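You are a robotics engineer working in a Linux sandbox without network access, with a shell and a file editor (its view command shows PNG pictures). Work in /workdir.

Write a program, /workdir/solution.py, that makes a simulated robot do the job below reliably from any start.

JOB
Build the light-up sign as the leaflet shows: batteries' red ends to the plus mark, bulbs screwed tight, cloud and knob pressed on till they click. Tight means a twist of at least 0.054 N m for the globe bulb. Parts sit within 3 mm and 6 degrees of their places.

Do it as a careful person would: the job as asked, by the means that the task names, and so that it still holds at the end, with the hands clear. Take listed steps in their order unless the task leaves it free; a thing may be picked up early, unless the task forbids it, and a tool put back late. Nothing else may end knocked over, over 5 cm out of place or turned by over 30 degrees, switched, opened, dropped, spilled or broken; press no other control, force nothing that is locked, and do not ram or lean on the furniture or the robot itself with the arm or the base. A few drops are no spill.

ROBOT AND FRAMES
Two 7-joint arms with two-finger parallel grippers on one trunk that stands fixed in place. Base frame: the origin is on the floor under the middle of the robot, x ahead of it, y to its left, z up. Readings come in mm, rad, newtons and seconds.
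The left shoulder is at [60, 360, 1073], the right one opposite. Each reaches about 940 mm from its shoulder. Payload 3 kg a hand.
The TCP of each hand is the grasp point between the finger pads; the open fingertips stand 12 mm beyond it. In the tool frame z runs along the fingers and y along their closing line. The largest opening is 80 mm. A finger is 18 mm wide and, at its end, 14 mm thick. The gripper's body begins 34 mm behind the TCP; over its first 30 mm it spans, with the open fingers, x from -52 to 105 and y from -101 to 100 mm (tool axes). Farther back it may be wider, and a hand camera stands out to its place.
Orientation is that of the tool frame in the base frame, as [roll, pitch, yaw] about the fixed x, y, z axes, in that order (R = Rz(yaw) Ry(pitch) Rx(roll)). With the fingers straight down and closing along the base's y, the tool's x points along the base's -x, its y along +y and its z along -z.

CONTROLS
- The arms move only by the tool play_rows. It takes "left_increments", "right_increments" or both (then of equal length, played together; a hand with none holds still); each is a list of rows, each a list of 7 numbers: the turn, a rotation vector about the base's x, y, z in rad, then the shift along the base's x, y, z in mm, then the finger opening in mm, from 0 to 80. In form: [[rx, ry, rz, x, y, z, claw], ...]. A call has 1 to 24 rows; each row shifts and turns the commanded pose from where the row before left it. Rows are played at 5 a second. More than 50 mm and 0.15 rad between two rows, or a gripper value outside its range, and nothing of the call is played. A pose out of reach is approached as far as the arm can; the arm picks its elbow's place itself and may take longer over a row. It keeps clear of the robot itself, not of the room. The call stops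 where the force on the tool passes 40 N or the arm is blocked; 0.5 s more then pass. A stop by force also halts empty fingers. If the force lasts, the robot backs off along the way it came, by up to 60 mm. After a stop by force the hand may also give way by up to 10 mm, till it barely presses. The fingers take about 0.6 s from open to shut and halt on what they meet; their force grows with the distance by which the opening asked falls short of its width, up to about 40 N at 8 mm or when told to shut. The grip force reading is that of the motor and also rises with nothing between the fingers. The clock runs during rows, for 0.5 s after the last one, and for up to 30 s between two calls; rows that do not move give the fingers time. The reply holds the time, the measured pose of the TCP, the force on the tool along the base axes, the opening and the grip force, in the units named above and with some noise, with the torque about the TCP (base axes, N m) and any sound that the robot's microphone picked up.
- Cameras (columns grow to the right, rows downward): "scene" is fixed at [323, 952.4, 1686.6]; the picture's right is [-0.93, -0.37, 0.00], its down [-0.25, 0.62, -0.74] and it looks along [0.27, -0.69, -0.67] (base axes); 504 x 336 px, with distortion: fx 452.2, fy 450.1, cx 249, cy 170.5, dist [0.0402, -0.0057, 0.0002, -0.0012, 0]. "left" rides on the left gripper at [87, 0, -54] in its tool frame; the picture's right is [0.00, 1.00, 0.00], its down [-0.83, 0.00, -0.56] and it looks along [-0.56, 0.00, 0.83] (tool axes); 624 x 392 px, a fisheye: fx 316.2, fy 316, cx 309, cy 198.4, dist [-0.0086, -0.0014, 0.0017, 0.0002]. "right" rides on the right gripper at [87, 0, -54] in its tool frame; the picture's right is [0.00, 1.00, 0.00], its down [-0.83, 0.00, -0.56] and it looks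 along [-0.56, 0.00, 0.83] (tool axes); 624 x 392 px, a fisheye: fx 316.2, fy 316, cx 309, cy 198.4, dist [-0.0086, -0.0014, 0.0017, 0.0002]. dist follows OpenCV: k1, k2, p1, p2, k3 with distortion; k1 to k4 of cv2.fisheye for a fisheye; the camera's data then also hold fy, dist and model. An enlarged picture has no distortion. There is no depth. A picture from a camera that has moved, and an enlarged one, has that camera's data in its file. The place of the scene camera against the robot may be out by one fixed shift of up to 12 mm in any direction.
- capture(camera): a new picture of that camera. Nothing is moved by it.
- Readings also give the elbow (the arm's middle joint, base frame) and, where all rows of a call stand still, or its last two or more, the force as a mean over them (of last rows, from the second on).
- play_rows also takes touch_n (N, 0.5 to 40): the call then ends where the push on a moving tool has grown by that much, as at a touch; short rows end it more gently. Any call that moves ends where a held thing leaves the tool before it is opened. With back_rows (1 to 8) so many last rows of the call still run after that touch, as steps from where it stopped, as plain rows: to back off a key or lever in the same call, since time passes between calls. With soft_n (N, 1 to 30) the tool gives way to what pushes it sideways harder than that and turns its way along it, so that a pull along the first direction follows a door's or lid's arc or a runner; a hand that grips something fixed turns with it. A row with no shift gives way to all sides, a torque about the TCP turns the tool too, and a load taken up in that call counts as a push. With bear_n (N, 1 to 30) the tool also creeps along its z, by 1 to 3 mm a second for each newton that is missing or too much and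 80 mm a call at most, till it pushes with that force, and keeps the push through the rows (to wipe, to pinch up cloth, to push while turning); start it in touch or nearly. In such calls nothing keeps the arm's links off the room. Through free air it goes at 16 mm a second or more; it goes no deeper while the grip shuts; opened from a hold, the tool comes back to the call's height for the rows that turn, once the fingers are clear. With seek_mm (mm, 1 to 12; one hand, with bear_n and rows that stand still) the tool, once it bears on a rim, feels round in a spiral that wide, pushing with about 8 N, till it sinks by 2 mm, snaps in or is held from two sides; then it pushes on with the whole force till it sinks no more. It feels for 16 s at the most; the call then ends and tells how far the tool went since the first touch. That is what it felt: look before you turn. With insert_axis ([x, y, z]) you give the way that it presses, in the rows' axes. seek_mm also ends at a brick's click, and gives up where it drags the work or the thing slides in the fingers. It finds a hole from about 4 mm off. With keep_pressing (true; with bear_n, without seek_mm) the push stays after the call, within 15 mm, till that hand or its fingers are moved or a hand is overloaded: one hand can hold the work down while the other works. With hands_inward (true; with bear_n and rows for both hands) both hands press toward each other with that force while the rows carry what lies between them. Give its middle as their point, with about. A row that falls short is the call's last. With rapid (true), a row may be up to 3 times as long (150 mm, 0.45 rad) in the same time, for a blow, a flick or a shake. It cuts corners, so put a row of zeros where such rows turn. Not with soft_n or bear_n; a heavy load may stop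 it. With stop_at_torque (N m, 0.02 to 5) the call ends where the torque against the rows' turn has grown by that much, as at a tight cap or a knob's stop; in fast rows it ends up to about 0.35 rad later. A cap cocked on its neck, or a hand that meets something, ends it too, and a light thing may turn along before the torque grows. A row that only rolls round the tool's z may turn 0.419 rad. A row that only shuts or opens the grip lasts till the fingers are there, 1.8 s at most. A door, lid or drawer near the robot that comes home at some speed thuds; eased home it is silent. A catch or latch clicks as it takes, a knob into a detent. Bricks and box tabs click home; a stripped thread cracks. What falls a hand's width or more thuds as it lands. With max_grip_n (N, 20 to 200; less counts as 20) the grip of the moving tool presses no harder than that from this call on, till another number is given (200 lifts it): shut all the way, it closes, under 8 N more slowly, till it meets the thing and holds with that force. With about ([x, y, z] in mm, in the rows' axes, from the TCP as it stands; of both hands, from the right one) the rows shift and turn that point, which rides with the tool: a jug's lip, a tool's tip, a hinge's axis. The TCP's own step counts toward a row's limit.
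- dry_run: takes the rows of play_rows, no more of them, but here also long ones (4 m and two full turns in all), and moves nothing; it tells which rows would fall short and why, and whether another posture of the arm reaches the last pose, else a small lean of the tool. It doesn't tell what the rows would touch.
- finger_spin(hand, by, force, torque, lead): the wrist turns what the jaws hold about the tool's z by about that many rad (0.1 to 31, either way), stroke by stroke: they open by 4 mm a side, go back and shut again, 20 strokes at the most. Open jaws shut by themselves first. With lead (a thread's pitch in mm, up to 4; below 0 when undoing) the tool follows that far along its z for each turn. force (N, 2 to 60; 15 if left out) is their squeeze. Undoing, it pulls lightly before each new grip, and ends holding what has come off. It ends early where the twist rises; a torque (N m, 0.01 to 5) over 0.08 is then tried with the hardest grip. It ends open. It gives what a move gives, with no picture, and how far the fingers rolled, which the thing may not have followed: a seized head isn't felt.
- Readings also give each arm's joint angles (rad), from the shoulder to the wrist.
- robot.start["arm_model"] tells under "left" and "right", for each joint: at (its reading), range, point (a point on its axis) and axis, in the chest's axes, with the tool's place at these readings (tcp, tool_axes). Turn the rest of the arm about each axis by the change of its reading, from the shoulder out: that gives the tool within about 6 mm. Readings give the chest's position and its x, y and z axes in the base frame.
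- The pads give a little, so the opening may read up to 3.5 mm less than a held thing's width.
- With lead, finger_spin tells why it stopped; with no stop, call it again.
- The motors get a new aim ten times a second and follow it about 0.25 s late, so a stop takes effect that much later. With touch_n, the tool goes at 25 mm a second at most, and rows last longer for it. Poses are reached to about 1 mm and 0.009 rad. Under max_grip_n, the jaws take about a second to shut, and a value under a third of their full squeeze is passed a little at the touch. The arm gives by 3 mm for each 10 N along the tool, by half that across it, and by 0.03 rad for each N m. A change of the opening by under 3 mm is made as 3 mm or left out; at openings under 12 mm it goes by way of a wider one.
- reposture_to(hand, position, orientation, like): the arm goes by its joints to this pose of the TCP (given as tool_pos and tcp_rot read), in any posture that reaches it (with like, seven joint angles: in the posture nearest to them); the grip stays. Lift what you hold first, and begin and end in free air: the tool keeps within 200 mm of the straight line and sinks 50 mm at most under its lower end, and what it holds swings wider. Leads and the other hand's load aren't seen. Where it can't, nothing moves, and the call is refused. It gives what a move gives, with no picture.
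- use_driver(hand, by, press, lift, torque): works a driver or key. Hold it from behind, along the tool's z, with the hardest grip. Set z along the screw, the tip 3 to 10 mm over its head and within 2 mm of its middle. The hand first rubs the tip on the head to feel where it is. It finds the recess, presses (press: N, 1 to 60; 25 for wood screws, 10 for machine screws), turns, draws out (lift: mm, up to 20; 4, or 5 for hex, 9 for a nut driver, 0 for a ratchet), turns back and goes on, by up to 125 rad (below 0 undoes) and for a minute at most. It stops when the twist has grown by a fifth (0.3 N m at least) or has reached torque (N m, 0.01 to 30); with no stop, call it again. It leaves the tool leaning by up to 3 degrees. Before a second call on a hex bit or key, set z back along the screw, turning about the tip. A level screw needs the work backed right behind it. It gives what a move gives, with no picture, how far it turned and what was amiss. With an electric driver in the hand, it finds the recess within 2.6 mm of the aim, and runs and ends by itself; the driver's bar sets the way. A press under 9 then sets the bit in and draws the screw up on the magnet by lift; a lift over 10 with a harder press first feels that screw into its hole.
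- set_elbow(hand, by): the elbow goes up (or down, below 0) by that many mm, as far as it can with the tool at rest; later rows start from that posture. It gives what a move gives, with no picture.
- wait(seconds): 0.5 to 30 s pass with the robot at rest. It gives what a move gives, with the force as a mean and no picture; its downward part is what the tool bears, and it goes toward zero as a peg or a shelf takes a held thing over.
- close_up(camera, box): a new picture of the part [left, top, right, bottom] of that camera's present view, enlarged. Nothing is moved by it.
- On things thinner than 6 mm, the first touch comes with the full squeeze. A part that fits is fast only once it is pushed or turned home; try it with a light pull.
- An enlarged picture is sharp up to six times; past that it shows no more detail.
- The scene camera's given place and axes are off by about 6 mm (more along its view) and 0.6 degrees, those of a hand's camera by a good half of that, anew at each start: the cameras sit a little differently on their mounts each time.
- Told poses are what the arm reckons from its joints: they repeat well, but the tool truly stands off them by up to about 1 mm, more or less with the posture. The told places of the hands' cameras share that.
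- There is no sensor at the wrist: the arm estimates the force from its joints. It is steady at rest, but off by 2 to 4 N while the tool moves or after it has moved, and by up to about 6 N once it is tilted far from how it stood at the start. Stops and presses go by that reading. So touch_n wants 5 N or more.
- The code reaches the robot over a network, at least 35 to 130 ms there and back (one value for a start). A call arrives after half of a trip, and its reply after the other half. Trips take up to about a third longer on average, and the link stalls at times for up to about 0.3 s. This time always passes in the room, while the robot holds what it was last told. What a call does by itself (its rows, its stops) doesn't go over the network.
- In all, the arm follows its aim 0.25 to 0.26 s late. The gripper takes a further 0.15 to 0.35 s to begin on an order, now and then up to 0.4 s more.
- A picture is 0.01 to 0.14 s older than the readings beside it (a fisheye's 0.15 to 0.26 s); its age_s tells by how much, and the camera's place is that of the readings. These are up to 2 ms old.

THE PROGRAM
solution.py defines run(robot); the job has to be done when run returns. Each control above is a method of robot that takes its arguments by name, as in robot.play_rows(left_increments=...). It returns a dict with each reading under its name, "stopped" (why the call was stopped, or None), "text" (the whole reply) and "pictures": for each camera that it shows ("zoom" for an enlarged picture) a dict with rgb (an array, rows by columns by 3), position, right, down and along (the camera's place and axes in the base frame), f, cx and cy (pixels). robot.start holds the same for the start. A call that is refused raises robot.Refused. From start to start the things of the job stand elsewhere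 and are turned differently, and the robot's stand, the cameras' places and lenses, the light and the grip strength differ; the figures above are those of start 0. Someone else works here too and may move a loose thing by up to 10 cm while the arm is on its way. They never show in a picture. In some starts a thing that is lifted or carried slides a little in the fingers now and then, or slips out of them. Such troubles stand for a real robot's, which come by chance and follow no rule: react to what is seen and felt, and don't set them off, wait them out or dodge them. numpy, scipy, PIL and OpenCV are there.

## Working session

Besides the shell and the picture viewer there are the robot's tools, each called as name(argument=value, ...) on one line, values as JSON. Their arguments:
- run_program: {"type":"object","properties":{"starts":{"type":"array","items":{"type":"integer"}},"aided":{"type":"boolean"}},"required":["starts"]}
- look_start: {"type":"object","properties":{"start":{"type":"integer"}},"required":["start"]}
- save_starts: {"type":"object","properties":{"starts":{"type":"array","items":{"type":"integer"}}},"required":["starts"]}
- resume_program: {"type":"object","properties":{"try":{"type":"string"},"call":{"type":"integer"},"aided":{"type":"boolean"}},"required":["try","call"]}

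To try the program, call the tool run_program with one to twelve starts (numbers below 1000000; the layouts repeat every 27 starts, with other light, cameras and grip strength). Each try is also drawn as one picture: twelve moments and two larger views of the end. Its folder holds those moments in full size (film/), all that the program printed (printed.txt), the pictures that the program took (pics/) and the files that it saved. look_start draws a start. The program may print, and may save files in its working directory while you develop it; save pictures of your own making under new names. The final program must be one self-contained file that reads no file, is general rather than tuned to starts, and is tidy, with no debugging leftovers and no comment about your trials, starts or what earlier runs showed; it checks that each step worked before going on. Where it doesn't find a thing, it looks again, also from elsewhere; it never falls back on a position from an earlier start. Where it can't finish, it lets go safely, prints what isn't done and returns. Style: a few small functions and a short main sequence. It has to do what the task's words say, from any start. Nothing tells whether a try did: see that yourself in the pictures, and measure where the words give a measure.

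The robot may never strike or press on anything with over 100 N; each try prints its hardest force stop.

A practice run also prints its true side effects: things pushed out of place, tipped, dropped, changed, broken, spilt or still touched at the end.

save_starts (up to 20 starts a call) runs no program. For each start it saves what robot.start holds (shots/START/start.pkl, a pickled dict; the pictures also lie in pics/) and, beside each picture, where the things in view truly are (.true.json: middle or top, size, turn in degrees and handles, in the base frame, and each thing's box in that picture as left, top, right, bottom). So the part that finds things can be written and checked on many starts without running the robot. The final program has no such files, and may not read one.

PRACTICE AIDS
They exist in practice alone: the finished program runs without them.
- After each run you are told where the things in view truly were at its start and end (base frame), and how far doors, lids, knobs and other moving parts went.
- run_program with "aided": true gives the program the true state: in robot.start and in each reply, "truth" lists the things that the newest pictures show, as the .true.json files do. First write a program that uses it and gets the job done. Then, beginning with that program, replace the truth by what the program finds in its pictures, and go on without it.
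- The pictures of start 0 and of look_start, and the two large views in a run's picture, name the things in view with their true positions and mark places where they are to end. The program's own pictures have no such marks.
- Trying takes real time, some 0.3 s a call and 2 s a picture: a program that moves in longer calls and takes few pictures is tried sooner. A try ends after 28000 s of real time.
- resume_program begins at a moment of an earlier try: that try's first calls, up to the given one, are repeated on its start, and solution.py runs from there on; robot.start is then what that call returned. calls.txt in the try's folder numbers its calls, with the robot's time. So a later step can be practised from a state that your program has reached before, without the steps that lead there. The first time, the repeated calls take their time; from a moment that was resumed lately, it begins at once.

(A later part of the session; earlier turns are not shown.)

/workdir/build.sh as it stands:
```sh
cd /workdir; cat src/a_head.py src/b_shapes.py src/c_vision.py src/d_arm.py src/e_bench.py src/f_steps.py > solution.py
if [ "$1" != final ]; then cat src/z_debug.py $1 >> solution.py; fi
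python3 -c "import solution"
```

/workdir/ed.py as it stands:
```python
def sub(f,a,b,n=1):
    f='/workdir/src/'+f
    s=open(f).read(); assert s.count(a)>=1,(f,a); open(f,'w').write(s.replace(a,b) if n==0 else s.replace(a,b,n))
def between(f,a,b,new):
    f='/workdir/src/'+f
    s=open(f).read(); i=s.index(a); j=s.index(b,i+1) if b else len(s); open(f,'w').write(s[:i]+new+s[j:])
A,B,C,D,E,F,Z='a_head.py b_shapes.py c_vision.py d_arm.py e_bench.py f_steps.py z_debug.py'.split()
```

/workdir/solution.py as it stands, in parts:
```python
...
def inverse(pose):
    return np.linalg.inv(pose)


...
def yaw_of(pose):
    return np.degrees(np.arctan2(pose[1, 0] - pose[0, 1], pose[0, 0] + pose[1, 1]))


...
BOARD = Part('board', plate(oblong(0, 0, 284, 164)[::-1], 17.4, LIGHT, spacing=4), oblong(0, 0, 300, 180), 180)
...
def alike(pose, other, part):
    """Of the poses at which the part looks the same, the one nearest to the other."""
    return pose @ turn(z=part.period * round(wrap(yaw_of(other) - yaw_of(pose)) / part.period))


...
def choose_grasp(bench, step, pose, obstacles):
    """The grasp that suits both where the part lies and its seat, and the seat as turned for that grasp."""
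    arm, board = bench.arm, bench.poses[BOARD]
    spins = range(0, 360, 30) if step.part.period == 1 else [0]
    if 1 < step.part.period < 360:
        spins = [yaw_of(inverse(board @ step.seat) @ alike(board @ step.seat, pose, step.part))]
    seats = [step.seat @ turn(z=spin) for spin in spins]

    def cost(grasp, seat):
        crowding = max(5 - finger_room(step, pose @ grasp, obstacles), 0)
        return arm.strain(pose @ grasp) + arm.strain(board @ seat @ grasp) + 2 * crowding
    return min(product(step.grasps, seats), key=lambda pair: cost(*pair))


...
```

View /workdir/runs/035_start228/film.png

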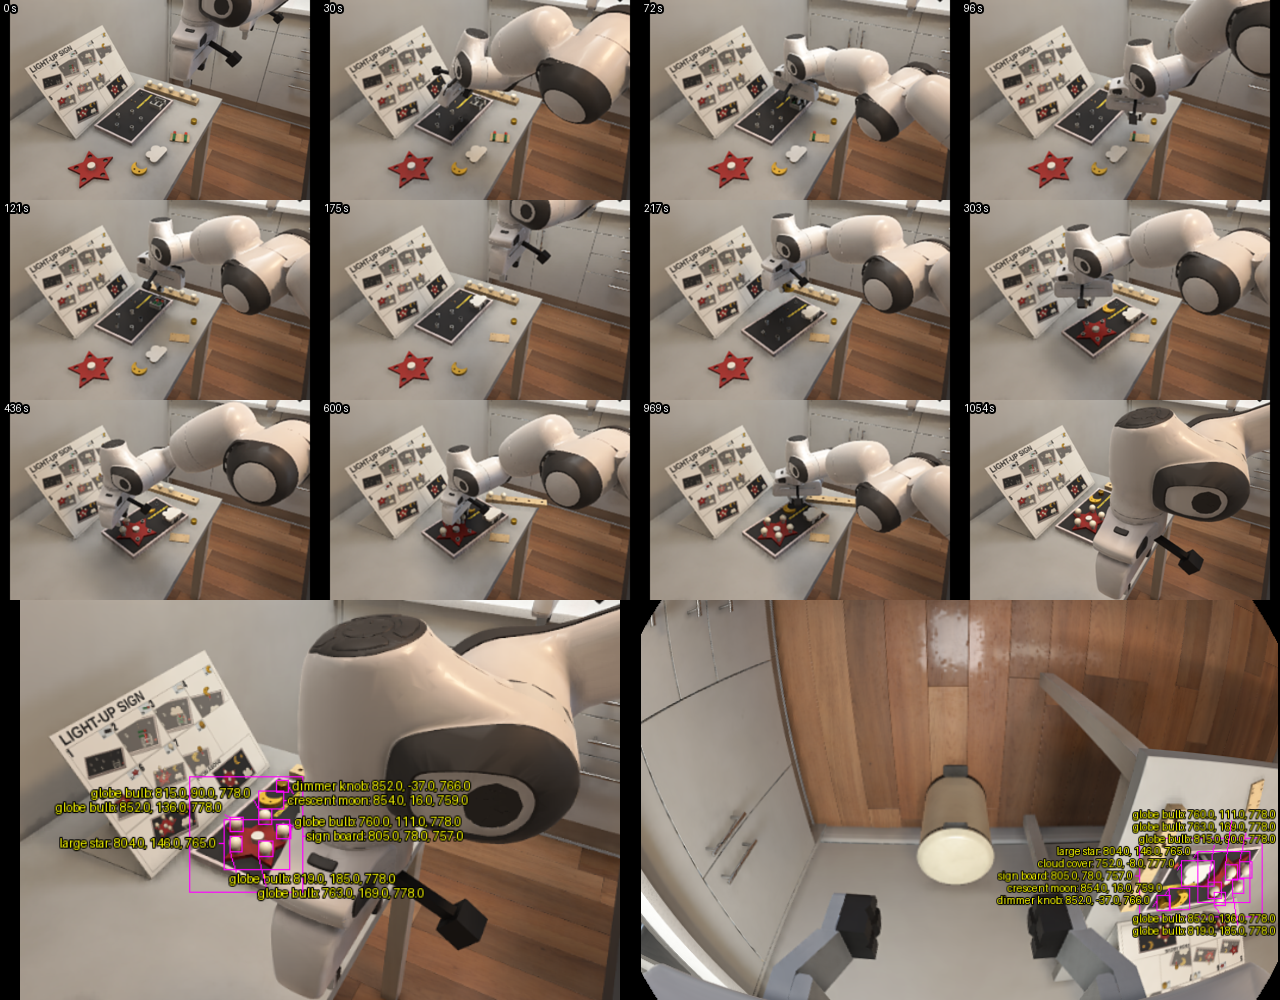

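```bash
cd /workdir; python - <<'EOF'
from ed import *
sub(F,'''        spins = [yaw_of(inverse(board @ step.seat) @ alike(board @ step.seat, pose, step.part))]
''','''        home = inverse(bench.slid[BOARD]) @ board @ step.seat       # the star stays the way round that it was laid out
        spins = [yaw_of(inverse(home) @ alike(home, pose, step.part))]
''')
EOF
sh build.sh final; diff solution_035.py solution.py; awk 'length>120' solution.py; cp solution.py solution_036.py; rm -rf src_036; cp -r src src_036; grep -n "open(\|pickle\|truth" solution.py
```

```text
836c836,837
<         spins = [yaw_of(inverse(board @ step.seat) @ alike(board @ step.seat, pose, step.part))]
---
>         home = inverse(bench.slid[BOARD]) @ board @ step.seat       # the star stays the way round that it was laid out
>         spins = [yaw_of(inverse(home) @ alike(home, pose, step.part))]
```

run_program(starts=[255,216,217,218,219,220,221,222,223,224,225,226])

```text
start 255: the program ran to its end; ended at 1049 s after 457 calls; force stops 0; side effects: none; picture: runs/036_start255/film.png
truly, at the start (base frame, mm): sign board middle [807.0, 79.0, 757.0], turned -94.0 degrees; large star middle [795.0, 383.0, 751.0], turned -61.0 degrees; crescent moon middle [651.0, 314.0, 745.0], turned -94.0 degrees; globe bulb middle [634.0, -110.0, 767.0], turned -91.0 degrees; globe bulb middle [689.0, -111.0, 767.0], turned -91.0 degrees; globe bulb middle [744.0, -113.0, 767.0], turned -91.0 degrees; globe bulb middle [799.0, -114.0, 767.0], turned -91.0 degrees; globe bulb middle [854.0, -115.0, 767.0], turned -91.0 degrees; small battery middle [574.0, 108.0, 751.0], turned -70.0 degrees; small battery middle [613.0, 122.0, 751.0], turned -70.0 degrees; cloud cover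 middle [633.0, 229.0, 747.0], turned -98.0 degrees; dimmer knob middle [581.0, 11.0, 748.0], turned -73.0 degrees; bulb holder middle [744.0, -113.0, 749.0], turned -91.0 degrees; battery rest middle [594.0, 115.0, 744.0], turned -70.0 degrees
truly, at the end (base frame, mm): sign board middle [803.0, 81.0, 757.0], turned -93.0 degrees; large star middle [808.0, 141.0, 765.0], turned -93.0 degrees; crescent moon middle [852.0, 18.0, 759.0], turned -93.0 degrees; globe bulb middle [850.0, 139.0, 778.0], turned 119.0 degrees; globe bulb middle [818.0, 188.0, 778.0], turned 118.0 degrees; globe bulb middle [813.0, 93.0, 778.0], turned 150.0 degrees; globe bulb middle [761.0, 173.0, 778.0], turned 148.0 degrees; globe bulb middle [758.0, 114.0, 778.0], turned 148.0 degrees; cloud cover middle [750.0, -4.0, 777.0], turned -93.0 degrees; dimmer knob middle [850.0, -34.0, 766.0], turned -74.0 degrees
the sign is built

start 216: the program ran to its end; ended at 1112 s after 500 calls; force stops 0; side effects: none; picture: runs/036_start216/film.png
truly, at the start (base frame, mm): sign board middle [825.0, 69.0, 757.0], turned -84.0 degrees; large star middle [755.0, 353.0, 751.0], turned -87.0 degrees; crescent moon middle [603.0, 304.0, 745.0], turned -107.0 degrees; globe bulb middle [608.0, -132.0, 767.0], turned -96.0 degrees; globe bulb middle [663.0, -137.0, 767.0], turned -96.0 degrees; globe bulb middle [717.0, -143.0, 767.0], turned -96.0 degrees; globe bulb middle [772.0, -148.0, 767.0], turned -96.0 degrees; globe bulb middle [827.0, -154.0, 767.0], turned -96.0 degrees; small battery middle [601.0, 42.0, 751.0], turned -69.0 degrees; small battery middle [640.0, 57.0, 751.0], turned -69.0 degrees; cloud cover middle [616.0, 159.0, 747.0], turned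 -61.0 degrees; dimmer knob middle [630.0, -33.0, 748.0], turned -99.0 degrees; battery rest middle [621.0, 50.0, 744.0], turned -69.0 degrees; bulb holder middle [717.0, -143.0, 749.0], turned -96.0 degrees
truly, at the end (base frame, mm): sign board middle [820.0, 69.0, 757.0], turned -83.0 degrees; large star middle [815.0, 129.0, 765.0], turned -83.0 degrees; crescent moon middle [879.0, 16.0, 759.0], turned -83.0 degrees; globe bulb middle [857.0, 134.0, 778.0], turned 130.0 degrees; globe bulb middle [816.0, 177.0, 778.0], turned 127.0 degrees; globe bulb middle [828.0, 82.0, 778.0], turned 160.0 degrees; globe bulb middle [763.0, 152.0, 778.0], turned 159.0 degrees; globe bulb middle [770.0, 94.0, 778.0], turned 159.0 degrees; small battery middle [769.0, -26.0, 763.0], turned -82.0 degrees; cloud cover middle [782.0, -24.0, 777.0], turned -83.0 degrees; dimmer knob middle [886.0, -37.0, 766.0], turned -93.0 degrees
the sign is built

start 217: the program ran to its end; ended at 1071 s after 479 calls; force stops 0; side effects: none; picture: runs/036_start217/film.png
truly, at the start (base frame, mm): sign board middle [771.0, 62.0, 757.0], turned -92.0 degrees; large star middle [772.0, 323.0, 751.0], turned -82.0 degrees; crescent moon middle [621.0, 367.0, 745.0], turned -127.0 degrees; globe bulb middle [623.0, -140.0, 767.0], turned -88.0 degrees; globe bulb middle [678.0, -138.0, 767.0], turned -88.0 degrees; globe bulb middle [733.0, -136.0, 767.0], turned -88.0 degrees; globe bulb middle [788.0, -134.0, 767.0], turned -88.0 degrees; globe bulb middle [843.0, -132.0, 767.0], turned -88.0 degrees; small battery middle [583.0, 34.0, 751.0], turned -85.0 degrees; small battery middle [625.0, 37.0, 751.0], turned -85.0 degrees; cloud cover middle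 [609.0, 165.0, 747.0], turned -107.0 degrees; dimmer knob middle [579.0, -27.0, 748.0], turned -112.0 degrees; bulb holder middle [733.0, -136.0, 749.0], turned -88.0 degrees; battery rest middle [604.0, 36.0, 744.0], turned -85.0 degrees
truly, at the end (base frame, mm): sign board middle [770.0, 64.0, 757.0], turned -90.0 degrees; large star middle [772.0, 125.0, 765.0], turned -90.0 degrees; crescent moon middle [822.0, 4.0, 759.0], turned -90.0 degrees; globe bulb middle [815.0, 124.0, 778.0], turned 120.0 degrees; globe bulb middle [780.0, 172.0, 778.0], turned 151.0 degrees; globe bulb middle [780.0, 76.0, 778.0], turned 150.0 degrees; globe bulb middle [724.0, 154.0, 778.0], turned 151.0 degrees; globe bulb middle [724.0, 95.0, 778.0], turned 123.0 degrees; cloud cover middle [720.0, -23.0, 777.0], turned -90.0 degrees; dimmer knob middle [822.0, -49.0, 766.0], turned -81.0 degrees
the sign is built

start 218: the program ran to its end; ended at 1061 s after 448 calls; force stops 0; side effects: none; picture: runs/036_start218/film.png
truly, at the start (base frame, mm): sign board middle [766.0, 85.0, 757.0], turned -89.0 degrees; large star middle [795.0, 355.0, 751.0], turned -92.0 degrees; crescent moon middle [637.0, 379.0, 745.0], turned -107.0 degrees; globe bulb middle [581.0, -136.0, 767.0], turned -90.0 degrees; globe bulb middle [636.0, -136.0, 767.0], turned -90.0 degrees; globe bulb middle [691.0, -136.0, 767.0], turned -90.0 degrees; globe bulb middle [746.0, -137.0, 767.0], turned -90.0 degrees; globe bulb middle [801.0, -137.0, 767.0], turned -90.0 degrees; small battery middle [578.0, 75.0, 751.0], turned -87.0 degrees; small battery middle [620.0, 77.0, 751.0], turned -87.0 degrees; cloud cover middle [599.0, 206.0, 747.0], turned -76.0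 degrees; dimmer knob middle [584.0, 20.0, 748.0], turned -54.0 degrees; bulb holder middle [691.0, -136.0, 749.0], turned -90.0 degrees; battery rest middle [599.0, 76.0, 744.0], turned -87.0 degrees
truly, at the end (base frame, mm): sign board middle [763.0, 87.0, 757.0], turned -87.0 degrees; large star middle [761.0, 147.0, 765.0], turned -87.0 degrees; crescent moon middle [817.0, 30.0, 759.0], turned -87.0 degrees; globe bulb middle [803.0, 149.0, 778.0], turned 126.0 degrees; globe bulb middle [766.0, 195.0, 778.0], turned 126.0 degrees; globe bulb middle [771.0, 100.0, 778.0], turned 124.0 degrees; globe bulb middle [711.0, 174.0, 778.0], turned 126.0 degrees; globe bulb middle [715.0, 115.0, 778.0], turned 126.0 degrees; cloud cover middle [718.0, -3.0, 777.0], turned -87.0 degrees; dimmer knob middle [821.0, -23.0, 766.0], turned -51.0 degrees
the sign is built

start 219: the program ran to its end; ended at 1121 s after 480 calls; force stops 0; side effects: none; picture: runs/036_start219/film.png
truly, at the start (base frame, mm): sign board middle [799.0, 54.0, 757.0], turned -89.0 degrees; large star middle [767.0, 327.0, 751.0], turned -70.0 degrees; crescent moon middle [627.0, 357.0, 745.0], turned -93.0 degrees; globe bulb middle [635.0, -149.0, 767.0], turned -87.0 degrees; globe bulb middle [690.0, -146.0, 767.0], turned -87.0 degrees; globe bulb middle [745.0, -143.0, 767.0], turned -87.0 degrees; globe bulb middle [800.0, -140.0, 767.0], turned -87.0 degrees; globe bulb middle [855.0, -138.0, 767.0], turned -87.0 degrees; small battery middle [578.0, 104.0, 751.0], turned -92.0 degrees; small battery middle [620.0, 103.0, 751.0], turned -92.0 degrees; cloud cover middle [617.0, 197.0, 747.0], turned -99.0 degrees; dimmer knob middle [661.0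, 28.0, 748.0], turned -93.0 degrees; battery rest middle [599.0, 103.0, 744.0], turned -92.0 degrees; bulb holder middle [745.0, -143.0, 749.0], turned -87.0 degrees
truly, at the end (base frame, mm): sign board middle [795.0, 58.0, 757.0], turned -87.0 degrees; large star middle [793.0, 118.0, 765.0], turned -87.0 degrees; crescent moon middle [850.0, 1.0, 759.0], turned -87.0 degrees; globe bulb middle [836.0, 120.0, 778.0], turned 125.0 degrees; globe bulb middle [799.0, 166.0, 778.0], turned 125.0 degrees; globe bulb middle [804.0, 71.0, 778.0], turned 125.0 degrees; globe bulb middle [744.0, 145.0, 778.0], turned 126.0 degrees; globe bulb middle [747.0, 86.0, 778.0], turned 126.0 degrees; cloud cover middle [750.0, -32.0, 777.0], turned -87.0 degrees; dimmer knob middle [852.0, -53.0, 766.0], turned -89.0 degrees
the sign is built

start 220: the program ran to its end; ended at 1055 s after 454 calls; force stops 1, the hardest at 40 N; side effects: none; picture: runs/036_start220/film.png
truly, at the start (base frame, mm): sign board middle [779.0, 81.0, 757.0], turned -85.0 degrees; large star middle [759.0, 385.0, 751.0], turned -93.0 degrees; crescent moon middle [603.0, 355.0, 745.0], turned -135.0 degrees; globe bulb middle [674.0, -118.0, 767.0], turned -88.0 degrees; globe bulb middle [729.0, -117.0, 767.0], turned -88.0 degrees; globe bulb middle [784.0, -115.0, 767.0], turned -88.0 degrees; globe bulb middle [839.0, -114.0, 767.0], turned -88.0 degrees; globe bulb middle [894.0, -112.0, 767.0], turned -88.0 degrees; small battery middle [592.0, 53.0, 751.0], turned -78.0 degrees; small battery middle [633.0, 62.0, 751.0], turned -78.0 degrees; cloud cover middle [593.0, 188.0, 747.0], turned -86.0 degrees; dimmer knob middle [641.0, -18.0, 748.0],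 turned -110.0 degrees; battery rest middle [613.0, 58.0, 744.0], turned -78.0 degrees; bulb holder middle [784.0, -115.0, 749.0], turned -88.0 degrees
truly, at the end (base frame, mm): sign board middle [775.0, 87.0, 757.0], turned -82.0 degrees; large star middle [768.0, 147.0, 765.0], turned -82.0 degrees; crescent moon middle [834.0, 34.0, 759.0], turned -82.0 degrees; globe bulb middle [811.0, 152.0, 778.0], turned 130.0 degrees; globe bulb middle [770.0, 195.0, 778.0], turned -179.0 degrees; globe bulb middle [783.0, 100.0, 778.0], turned 138.0 degrees; globe bulb middle [717.0, 169.0, 778.0], turned 159.0 degrees; globe bulb middle [725.0, 111.0, 778.0], turned 130.0 degrees; small battery middle [725.0, -9.0, 763.0], turned -82.0 degrees; cloud cover middle [737.0, -7.0, 777.0], turned -82.0 degrees; dimmer knob middle [841.0, -18.0, 766.0], turned -102.0 degrees
the sign is built

start 221: the program ran to its end; ended at 1101 s after 467 calls; force stops 0; side effects: none; picture: runs/036_start221/film.png
truly, at the start (base frame, mm): sign board middle [785.0, 77.0, 757.0], turned -85.0 degrees; large star middle [826.0, 342.0, 751.0], turned -90.0 degrees; crescent moon middle [643.0, 365.0, 745.0], turned -105.0 degrees; globe bulb middle [692.0, -122.0, 767.0], turned -95.0 degrees; globe bulb middle [747.0, -127.0, 767.0], turned -95.0 degrees; globe bulb middle [802.0, -132.0, 767.0], turned -95.0 degrees; globe bulb middle [856.0, -137.0, 767.0], turned -95.0 degrees; globe bulb middle [911.0, -142.0, 767.0], turned -95.0 degrees; small battery middle [580.0, 105.0, 751.0], turned -72.0 degrees; small battery middle [620.0, 118.0, 751.0], turned -72.0 degrees; cloud cover middle [612.0, 222.0, 747.0], turned -68.0 degrees; dimmer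 knob middle [589.0, 40.0, 748.0], turned -117.0 degrees; battery rest middle [600.0, 112.0, 744.0], turned -72.0 degrees; bulb holder middle [802.0, -132.0, 749.0], turned -95.0 degrees
truly, at the end (base frame, mm): sign board middle [780.0, 76.0, 757.0], turned -83.0 degrees; large star middle [774.0, 137.0, 765.0], turned -83.0 degrees; crescent moon middle [839.0, 24.0, 759.0], turned -83.0 degrees; globe bulb middle [816.0, 142.0, 778.0], turned 130.0 degrees; globe bulb middle [776.0, 184.0, 778.0], turned 130.0 degrees; globe bulb middle [788.0, 90.0, 778.0], turned 100.0 degrees; globe bulb middle [723.0, 159.0, 778.0], turned 101.0 degrees; globe bulb middle [730.0, 101.0, 778.0], turned 101.0 degrees; cloud cover middle [742.0, -17.0, 777.0], turned -83.0 degrees; dimmer knob middle [846.0, -29.0, 766.0], turned -107.0 degrees
the sign is built

start 222: the program ran to its end; ended at 1109 s after 485 calls; force stops 1, the hardest at 40 N; side effects: none; picture: runs/036_start222/film.png
truly, at the start (base frame, mm): sign board middle [786.0, 71.0, 757.0], turned -89.0 degrees; large star middle [761.0, 368.0, 751.0], turned -106.0 degrees; crescent moon middle [599.0, 330.0, 745.0], turned -107.0 degrees; globe bulb middle [582.0, -145.0, 767.0], turned -90.0 degrees; globe bulb middle [637.0, -146.0, 767.0], turned -90.0 degrees; globe bulb middle [692.0, -146.0, 767.0], turned -90.0 degrees; globe bulb middle [747.0, -146.0, 767.0], turned -90.0 degrees; globe bulb middle [802.0, -146.0, 767.0], turned -90.0 degrees; small battery middle [598.0, 108.0, 751.0], turned -122.0 degrees; small battery middle [633.0, 86.0, 751.0], turned -122.0 degrees; cloud cover middle [585.0, 216.0, 747.0], turned -90.0 degrees; dimmer knob middle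 [576.0, -11.0, 748.0], turned -101.0 degrees; bulb holder middle [692.0, -146.0, 749.0], turned -90.0 degrees; battery rest middle [616.0, 97.0, 744.0], turned -122.0 degrees
truly, at the end (base frame, mm): sign board middle [782.0, 78.0, 757.0], turned -87.0 degrees; large star middle [780.0, 139.0, 765.0], turned -86.0 degrees; crescent moon middle [838.0, 22.0, 759.0], turned -87.0 degrees; globe bulb middle [823.0, 141.0, 778.0], turned 127.0 degrees; globe bulb middle [785.0, 186.0, 778.0], turned 126.0 degrees; globe bulb middle [791.0, 91.0, 778.0], turned 157.0 degrees; globe bulb middle [731.0, 165.0, 778.0], turned 154.0 degrees; globe bulb middle [734.0, 106.0, 778.0], turned 126.0 degrees; cloud cover middle [738.0, -12.0, 777.0], turned -87.0 degrees; dimmer knob middle [841.0, -32.0, 766.0], turned -68.0 degrees
the sign is built

start 223: the program ran to its end; ended at 1067 s after 443 calls; force stops 1, the hardest at 40 N; side effects: none; picture: runs/036_start223/film.png
truly, at the start (base frame, mm): sign board middle [776.0, 59.0, 757.0], turned -84.0 degrees; large star middle [778.0, 362.0, 751.0], turned -68.0 degrees; crescent moon middle [588.0, 343.0, 745.0], turned -128.0 degrees; globe bulb middle [605.0, -144.0, 767.0], turned -93.0 degrees; globe bulb middle [659.0, -147.0, 767.0], turned -93.0 degrees; globe bulb middle [714.0, -150.0, 767.0], turned -93.0 degrees; globe bulb middle [769.0, -152.0, 767.0], turned -93.0 degrees; globe bulb middle [824.0, -155.0, 767.0], turned -93.0 degrees; small battery middle [581.0, 59.0, 751.0], turned -88.0 degrees; small battery middle [623.0, 61.0, 751.0], turned -88.0 degrees; cloud cover middle [616.0, 186.0, 747.0], turned -71.0 degrees; dimmer knob middle [597.0, -48.0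, 748.0], turned -81.0 degrees; battery rest middle [602.0, 60.0, 744.0], turned -88.0 degrees; bulb holder middle [714.0, -150.0, 749.0], turned -93.0 degrees
truly, at the end (base frame, mm): sign board middle [773.0, 66.0, 757.0], turned -82.0 degrees; large star middle [767.0, 126.0, 765.0], turned -83.0 degrees; crescent moon middle [832.0, 13.0, 759.0], turned -82.0 degrees; globe bulb middle [809.0, 131.0, 778.0], turned 131.0 degrees; globe bulb middle [768.0, 174.0, 778.0], turned 131.0 degrees; globe bulb middle [781.0, 79.0, 778.0], turned 159.0 degrees; globe bulb middle [715.0, 148.0, 778.0], turned 159.0 degrees; globe bulb middle [723.0, 90.0, 778.0], turned 130.0 degrees; cloud cover middle [735.0, -28.0, 777.0], turned -82.0 degrees; dimmer knob middle [839.0, -39.0, 766.0], turned -69.0 degrees
the sign is built

start 224: the program ran to its end; ended at 1110 s after 490 calls; force stops 1, the hardest at 40 N; side effects: none; picture: runs/036_start224/film.png
truly, at the start (base frame, mm): sign board middle [806.0, 71.0, 757.0], turned -96.0 degrees; large star middle [753.0, 332.0, 751.0], turned -86.0 degrees; crescent moon middle [629.0, 293.0, 745.0], turned -121.0 degrees; globe bulb middle [597.0, -155.0, 767.0], turned -82.0 degrees; globe bulb middle [651.0, -147.0, 767.0], turned -82.0 degrees; globe bulb middle [706.0, -140.0, 767.0], turned -82.0 degrees; globe bulb middle [760.0, -133.0, 767.0], turned -82.0 degrees; globe bulb middle [815.0, -125.0, 767.0], turned -82.0 degrees; small battery middle [597.0, 38.0, 751.0], turned -80.0 degrees; small battery middle [638.0, 45.0, 751.0], turned -80.0 degrees; cloud cover middle [593.0, 186.0, 747.0], turned -74.0 degrees; dimmer knob middle [632.0, -39.0, 748.0], turned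 -76.0 degrees; battery rest middle [618.0, 41.0, 744.0], turned -80.0 degrees; bulb holder middle [706.0, -140.0, 749.0], turned -82.0 degrees
truly, at the end (base frame, mm): sign board middle [805.0, 75.0, 757.0], turned -94.0 degrees; large star middle [810.0, 136.0, 765.0], turned -94.0 degrees; crescent moon middle [853.0, 13.0, 759.0], turned -94.0 degrees; globe bulb middle [853.0, 132.0, 778.0], turned 149.0 degrees; globe bulb middle [821.0, 182.0, 778.0], turned 151.0 degrees; globe bulb middle [815.0, 87.0, 778.0], turned 147.0 degrees; globe bulb middle [764.0, 168.0, 778.0], turned 149.0 degrees; globe bulb middle [760.0, 109.0, 778.0], turned 150.0 degrees; cloud cover middle [750.0, -9.0, 777.0], turned -94.0 degrees; dimmer knob middle [850.0, -41.0, 766.0], turned -51.0 degrees
trouble: the star is not well in the fingers
the sign is built

start 225: the program ran to its end; ended at 1123 s after 458 calls; force stops 0; side effects: none; picture: runs/036_start225/film.png
truly, at the start (base frame, mm): sign board middle [772.0, 66.0, 757.0], turned -90.0 degrees; large star middle [813.0, 318.0, 751.0], turned -80.0 degrees; crescent moon middle [618.0, 271.0, 745.0], turned -122.0 degrees; globe bulb middle [586.0, -160.0, 767.0], turned -89.0 degrees; globe bulb middle [641.0, -159.0, 767.0], turned -89.0 degrees; globe bulb middle [696.0, -158.0, 767.0], turned -89.0 degrees; globe bulb middle [751.0, -157.0, 767.0], turned -89.0 degrees; globe bulb middle [806.0, -156.0, 767.0], turned -89.0 degrees; small battery middle [603.0, 83.0, 751.0], turned -74.0 degrees; small battery middle [644.0, 94.0, 751.0], turned -74.0 degrees; cloud cover middle [606.0, 181.0, 747.0], turned -91.0 degrees; dimmer knob middle [569.0, 22.0, 748.0],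 turned -89.0 degrees; battery rest middle [623.0, 89.0, 744.0], turned -74.0 degrees; bulb holder middle [696.0, -158.0, 749.0], turned -89.0 degrees
truly, at the end (base frame, mm): sign board middle [769.0, 65.0, 757.0], turned -89.0 degrees; large star middle [770.0, 126.0, 765.0], turned -89.0 degrees; crescent moon middle [823.0, 7.0, 759.0], turned -89.0 degrees; globe bulb middle [812.0, 126.0, 778.0], turned 155.0 degrees; globe bulb middle [776.0, 173.0, 778.0], turned 155.0 degrees; globe bulb middle [779.0, 78.0, 778.0], turned 153.0 degrees; globe bulb middle [721.0, 153.0, 778.0], turned 174.0 degrees; globe bulb middle [722.0, 95.0, 778.0], turned 153.0 degrees; cloud cover middle [722.0, -24.0, 777.0], turned -89.0 degrees; dimmer knob middle [824.0, -46.0, 766.0], turned -61.0 degrees
the sign is built

start 226: the program ran to its end; ended at 1186 s after 505 calls; force stops 0; side effects: none; picture: runs/036_start226/film.png
truly, at the start (base frame, mm): sign board middle [779.0, 76.0, 757.0], turned -84.0 degrees; large star middle [792.0, 348.0, 751.0], turned -76.0 degrees; crescent moon middle [644.0, 318.0, 745.0], turned -71.0 degrees; globe bulb middle [687.0, -155.0, 767.0], turned -82.0 degrees; globe bulb middle [741.0, -148.0, 767.0], turned -82.0 degrees; globe bulb middle [796.0, -140.0, 767.0], turned -82.0 degrees; globe bulb middle [851.0, -133.0, 767.0], turned -82.0 degrees; globe bulb middle [905.0, -126.0, 767.0], turned -82.0 degrees; small battery middle [595.0, 108.0, 751.0], turned -111.0 degrees; small battery middle [634.0, 93.0, 751.0], turned -111.0 degrees; cloud cover middle [588.0, 212.0, 747.0], turned -80.0 degrees; dimmer knob middle [607.0, 36.0, 748.0], turned -68.0 degrees; battery rest middle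 [615.0, 101.0, 744.0], turned -111.0 degrees; bulb holder middle [796.0, -140.0, 749.0], turned -82.0 degrees
truly, at the end (base frame, mm): sign board middle [776.0, 79.0, 757.0], turned -82.0 degrees; large star middle [769.0, 139.0, 765.0], turned -82.0 degrees; crescent moon middle [836.0, 27.0, 759.0], turned -82.0 degrees; globe bulb middle [811.0, 145.0, 778.0], turned 159.0 degrees; globe bulb middle [770.0, 187.0, 778.0], turned 146.0 degrees; globe bulb middle [784.0, 93.0, 778.0], turned 128.0 degrees; globe bulb middle [718.0, 161.0, 778.0], turned 130.0 degrees; globe bulb middle [726.0, 103.0, 778.0], turned 129.0 degrees; cloud cover middle [740.0, -15.0, 777.0], turned -82.0 degrees; dimmer knob middle [844.0, -25.0, 766.0], turned -30.0 degrees
the sign is built
```

```bash
cd /workdir; cmp solution.py solution_036.py && echo same; wc -l solution.py; ls; ls runs 2>/dev/null | tail -5; cat /tmp/chk.py 2>/dev/null | head -60
```

```text
same
1106 solution.py
bias.py
brief.sh
build.sh
cal6.pkl
cal7.pkl
dv.py
e1.py
e2.py
e3.py
e_lib.py
ed.py
ev.py
fb.py
geo.py
hv.py
lib0.py
lib1.py
mk.sh
mont.py
off.py
pics
runs
shots
show.sh
solution.py
solution_029.py
solution_035.py
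solution_036.py
src
src_014
src_019
src_022
src_029
src_035
src_036
start0
t1.py
t2.py
t3.py
t4.py
t5.py
t6.py
t7.py
t8.py
t9.py
tools.py
036_start223
036_start224
036_start225
036_start226
036_start255
import numpy as np
# start: board(x,y,yaw) star moon 5 bulbs cloud knob
R={
228:[(805,78,-92),(804,146,-20),(854,16,-93),(852,136),(819,185),(815,90),(763,169),(760,111),(752,-8,-92),(852,-37)],
229:[(788,77,-85),(784,138,-85),(845,22,-85),(826,141),(788,185),(796,91),(734,162),(739,104),(746,-14,-85),(849,-31)],
230:[(782,62,-86),(779,121,-86),(838,6,-86),(821,125),(783,170),(790,75),(729,148),(733,89),(739,-29,-86),(842,-47)],
231:[(808,78,-90),(809,139,-90),(860,18,-90),(852,138),(818,186),(817,91),(762,168),(762,109),(758,-9,-90),(859,-35)],
232:[(794,60,-90),(796,121,-90),(847,0,-90),(838,120),(804,168),(804,73),(748,150),(748,91),(745,-27,-90),(847,-53)],
233:[(810,93,-86),(806,154,-85),(867,38,-86),(849,157),(811,201),(819,106),(757,179),(761,120),(768,2,-85),(871,-15)],
234:[(807,63,-85),(803,123,-85),(864,8,-85),(846,127),(807,171),(815,76),(753,148),(758,90),(765,-29,-85),(868,-45)],
235:[(797,81,-87),(796,142,-87),(852,24,-87),(838,143),(801,189),(806,94),(746,168),(749,109),(753,-9,-87),(855,-29)],
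236:[(793,71,-100),(805,130,-100),(833,2,-100),(847,122),(822,175),(804,82),(763,167),(753,110),(729,-6,-100),(824,-49)],
237:[(796,87,-90),(797,147,-90),(847,27,-90),(840,147),(805,194),(805,99),(750,176),(749,117),(746,-1,-90),(848,-26)],
238:[(762,90,-88),(761,150,-88),(816,32,-88),(804,151),(769,198),(771,103),(713,178),(715,119),(715,1,-88),(818,-21)],
239:[(826,68,-89),(827,128,-89),(879,9,-89),(869,128),(834,175),(835,80),(778,157),(779,98),(777,-21,-90),(879,-45)]}
L={}
for s,r in R.items():
    a=np.radians(r[0][2]); M=np.array([[np.cos(a),np.sin(a)],[-np.sin(a),np.cos(a)]])
    L[s]=np.array([M@(np.array(p[:2])-r[0][:2]) for p in r[1:]])
med=np.median(list(L.values()),axis=0); print(med.round(1).tolist())
for s in R: print(s,np.linalg.norm(L[s]-med,axis=1).round(1),[p[2]-R[s][0][2] for p in R[s][1:] if len(p)>2])
```

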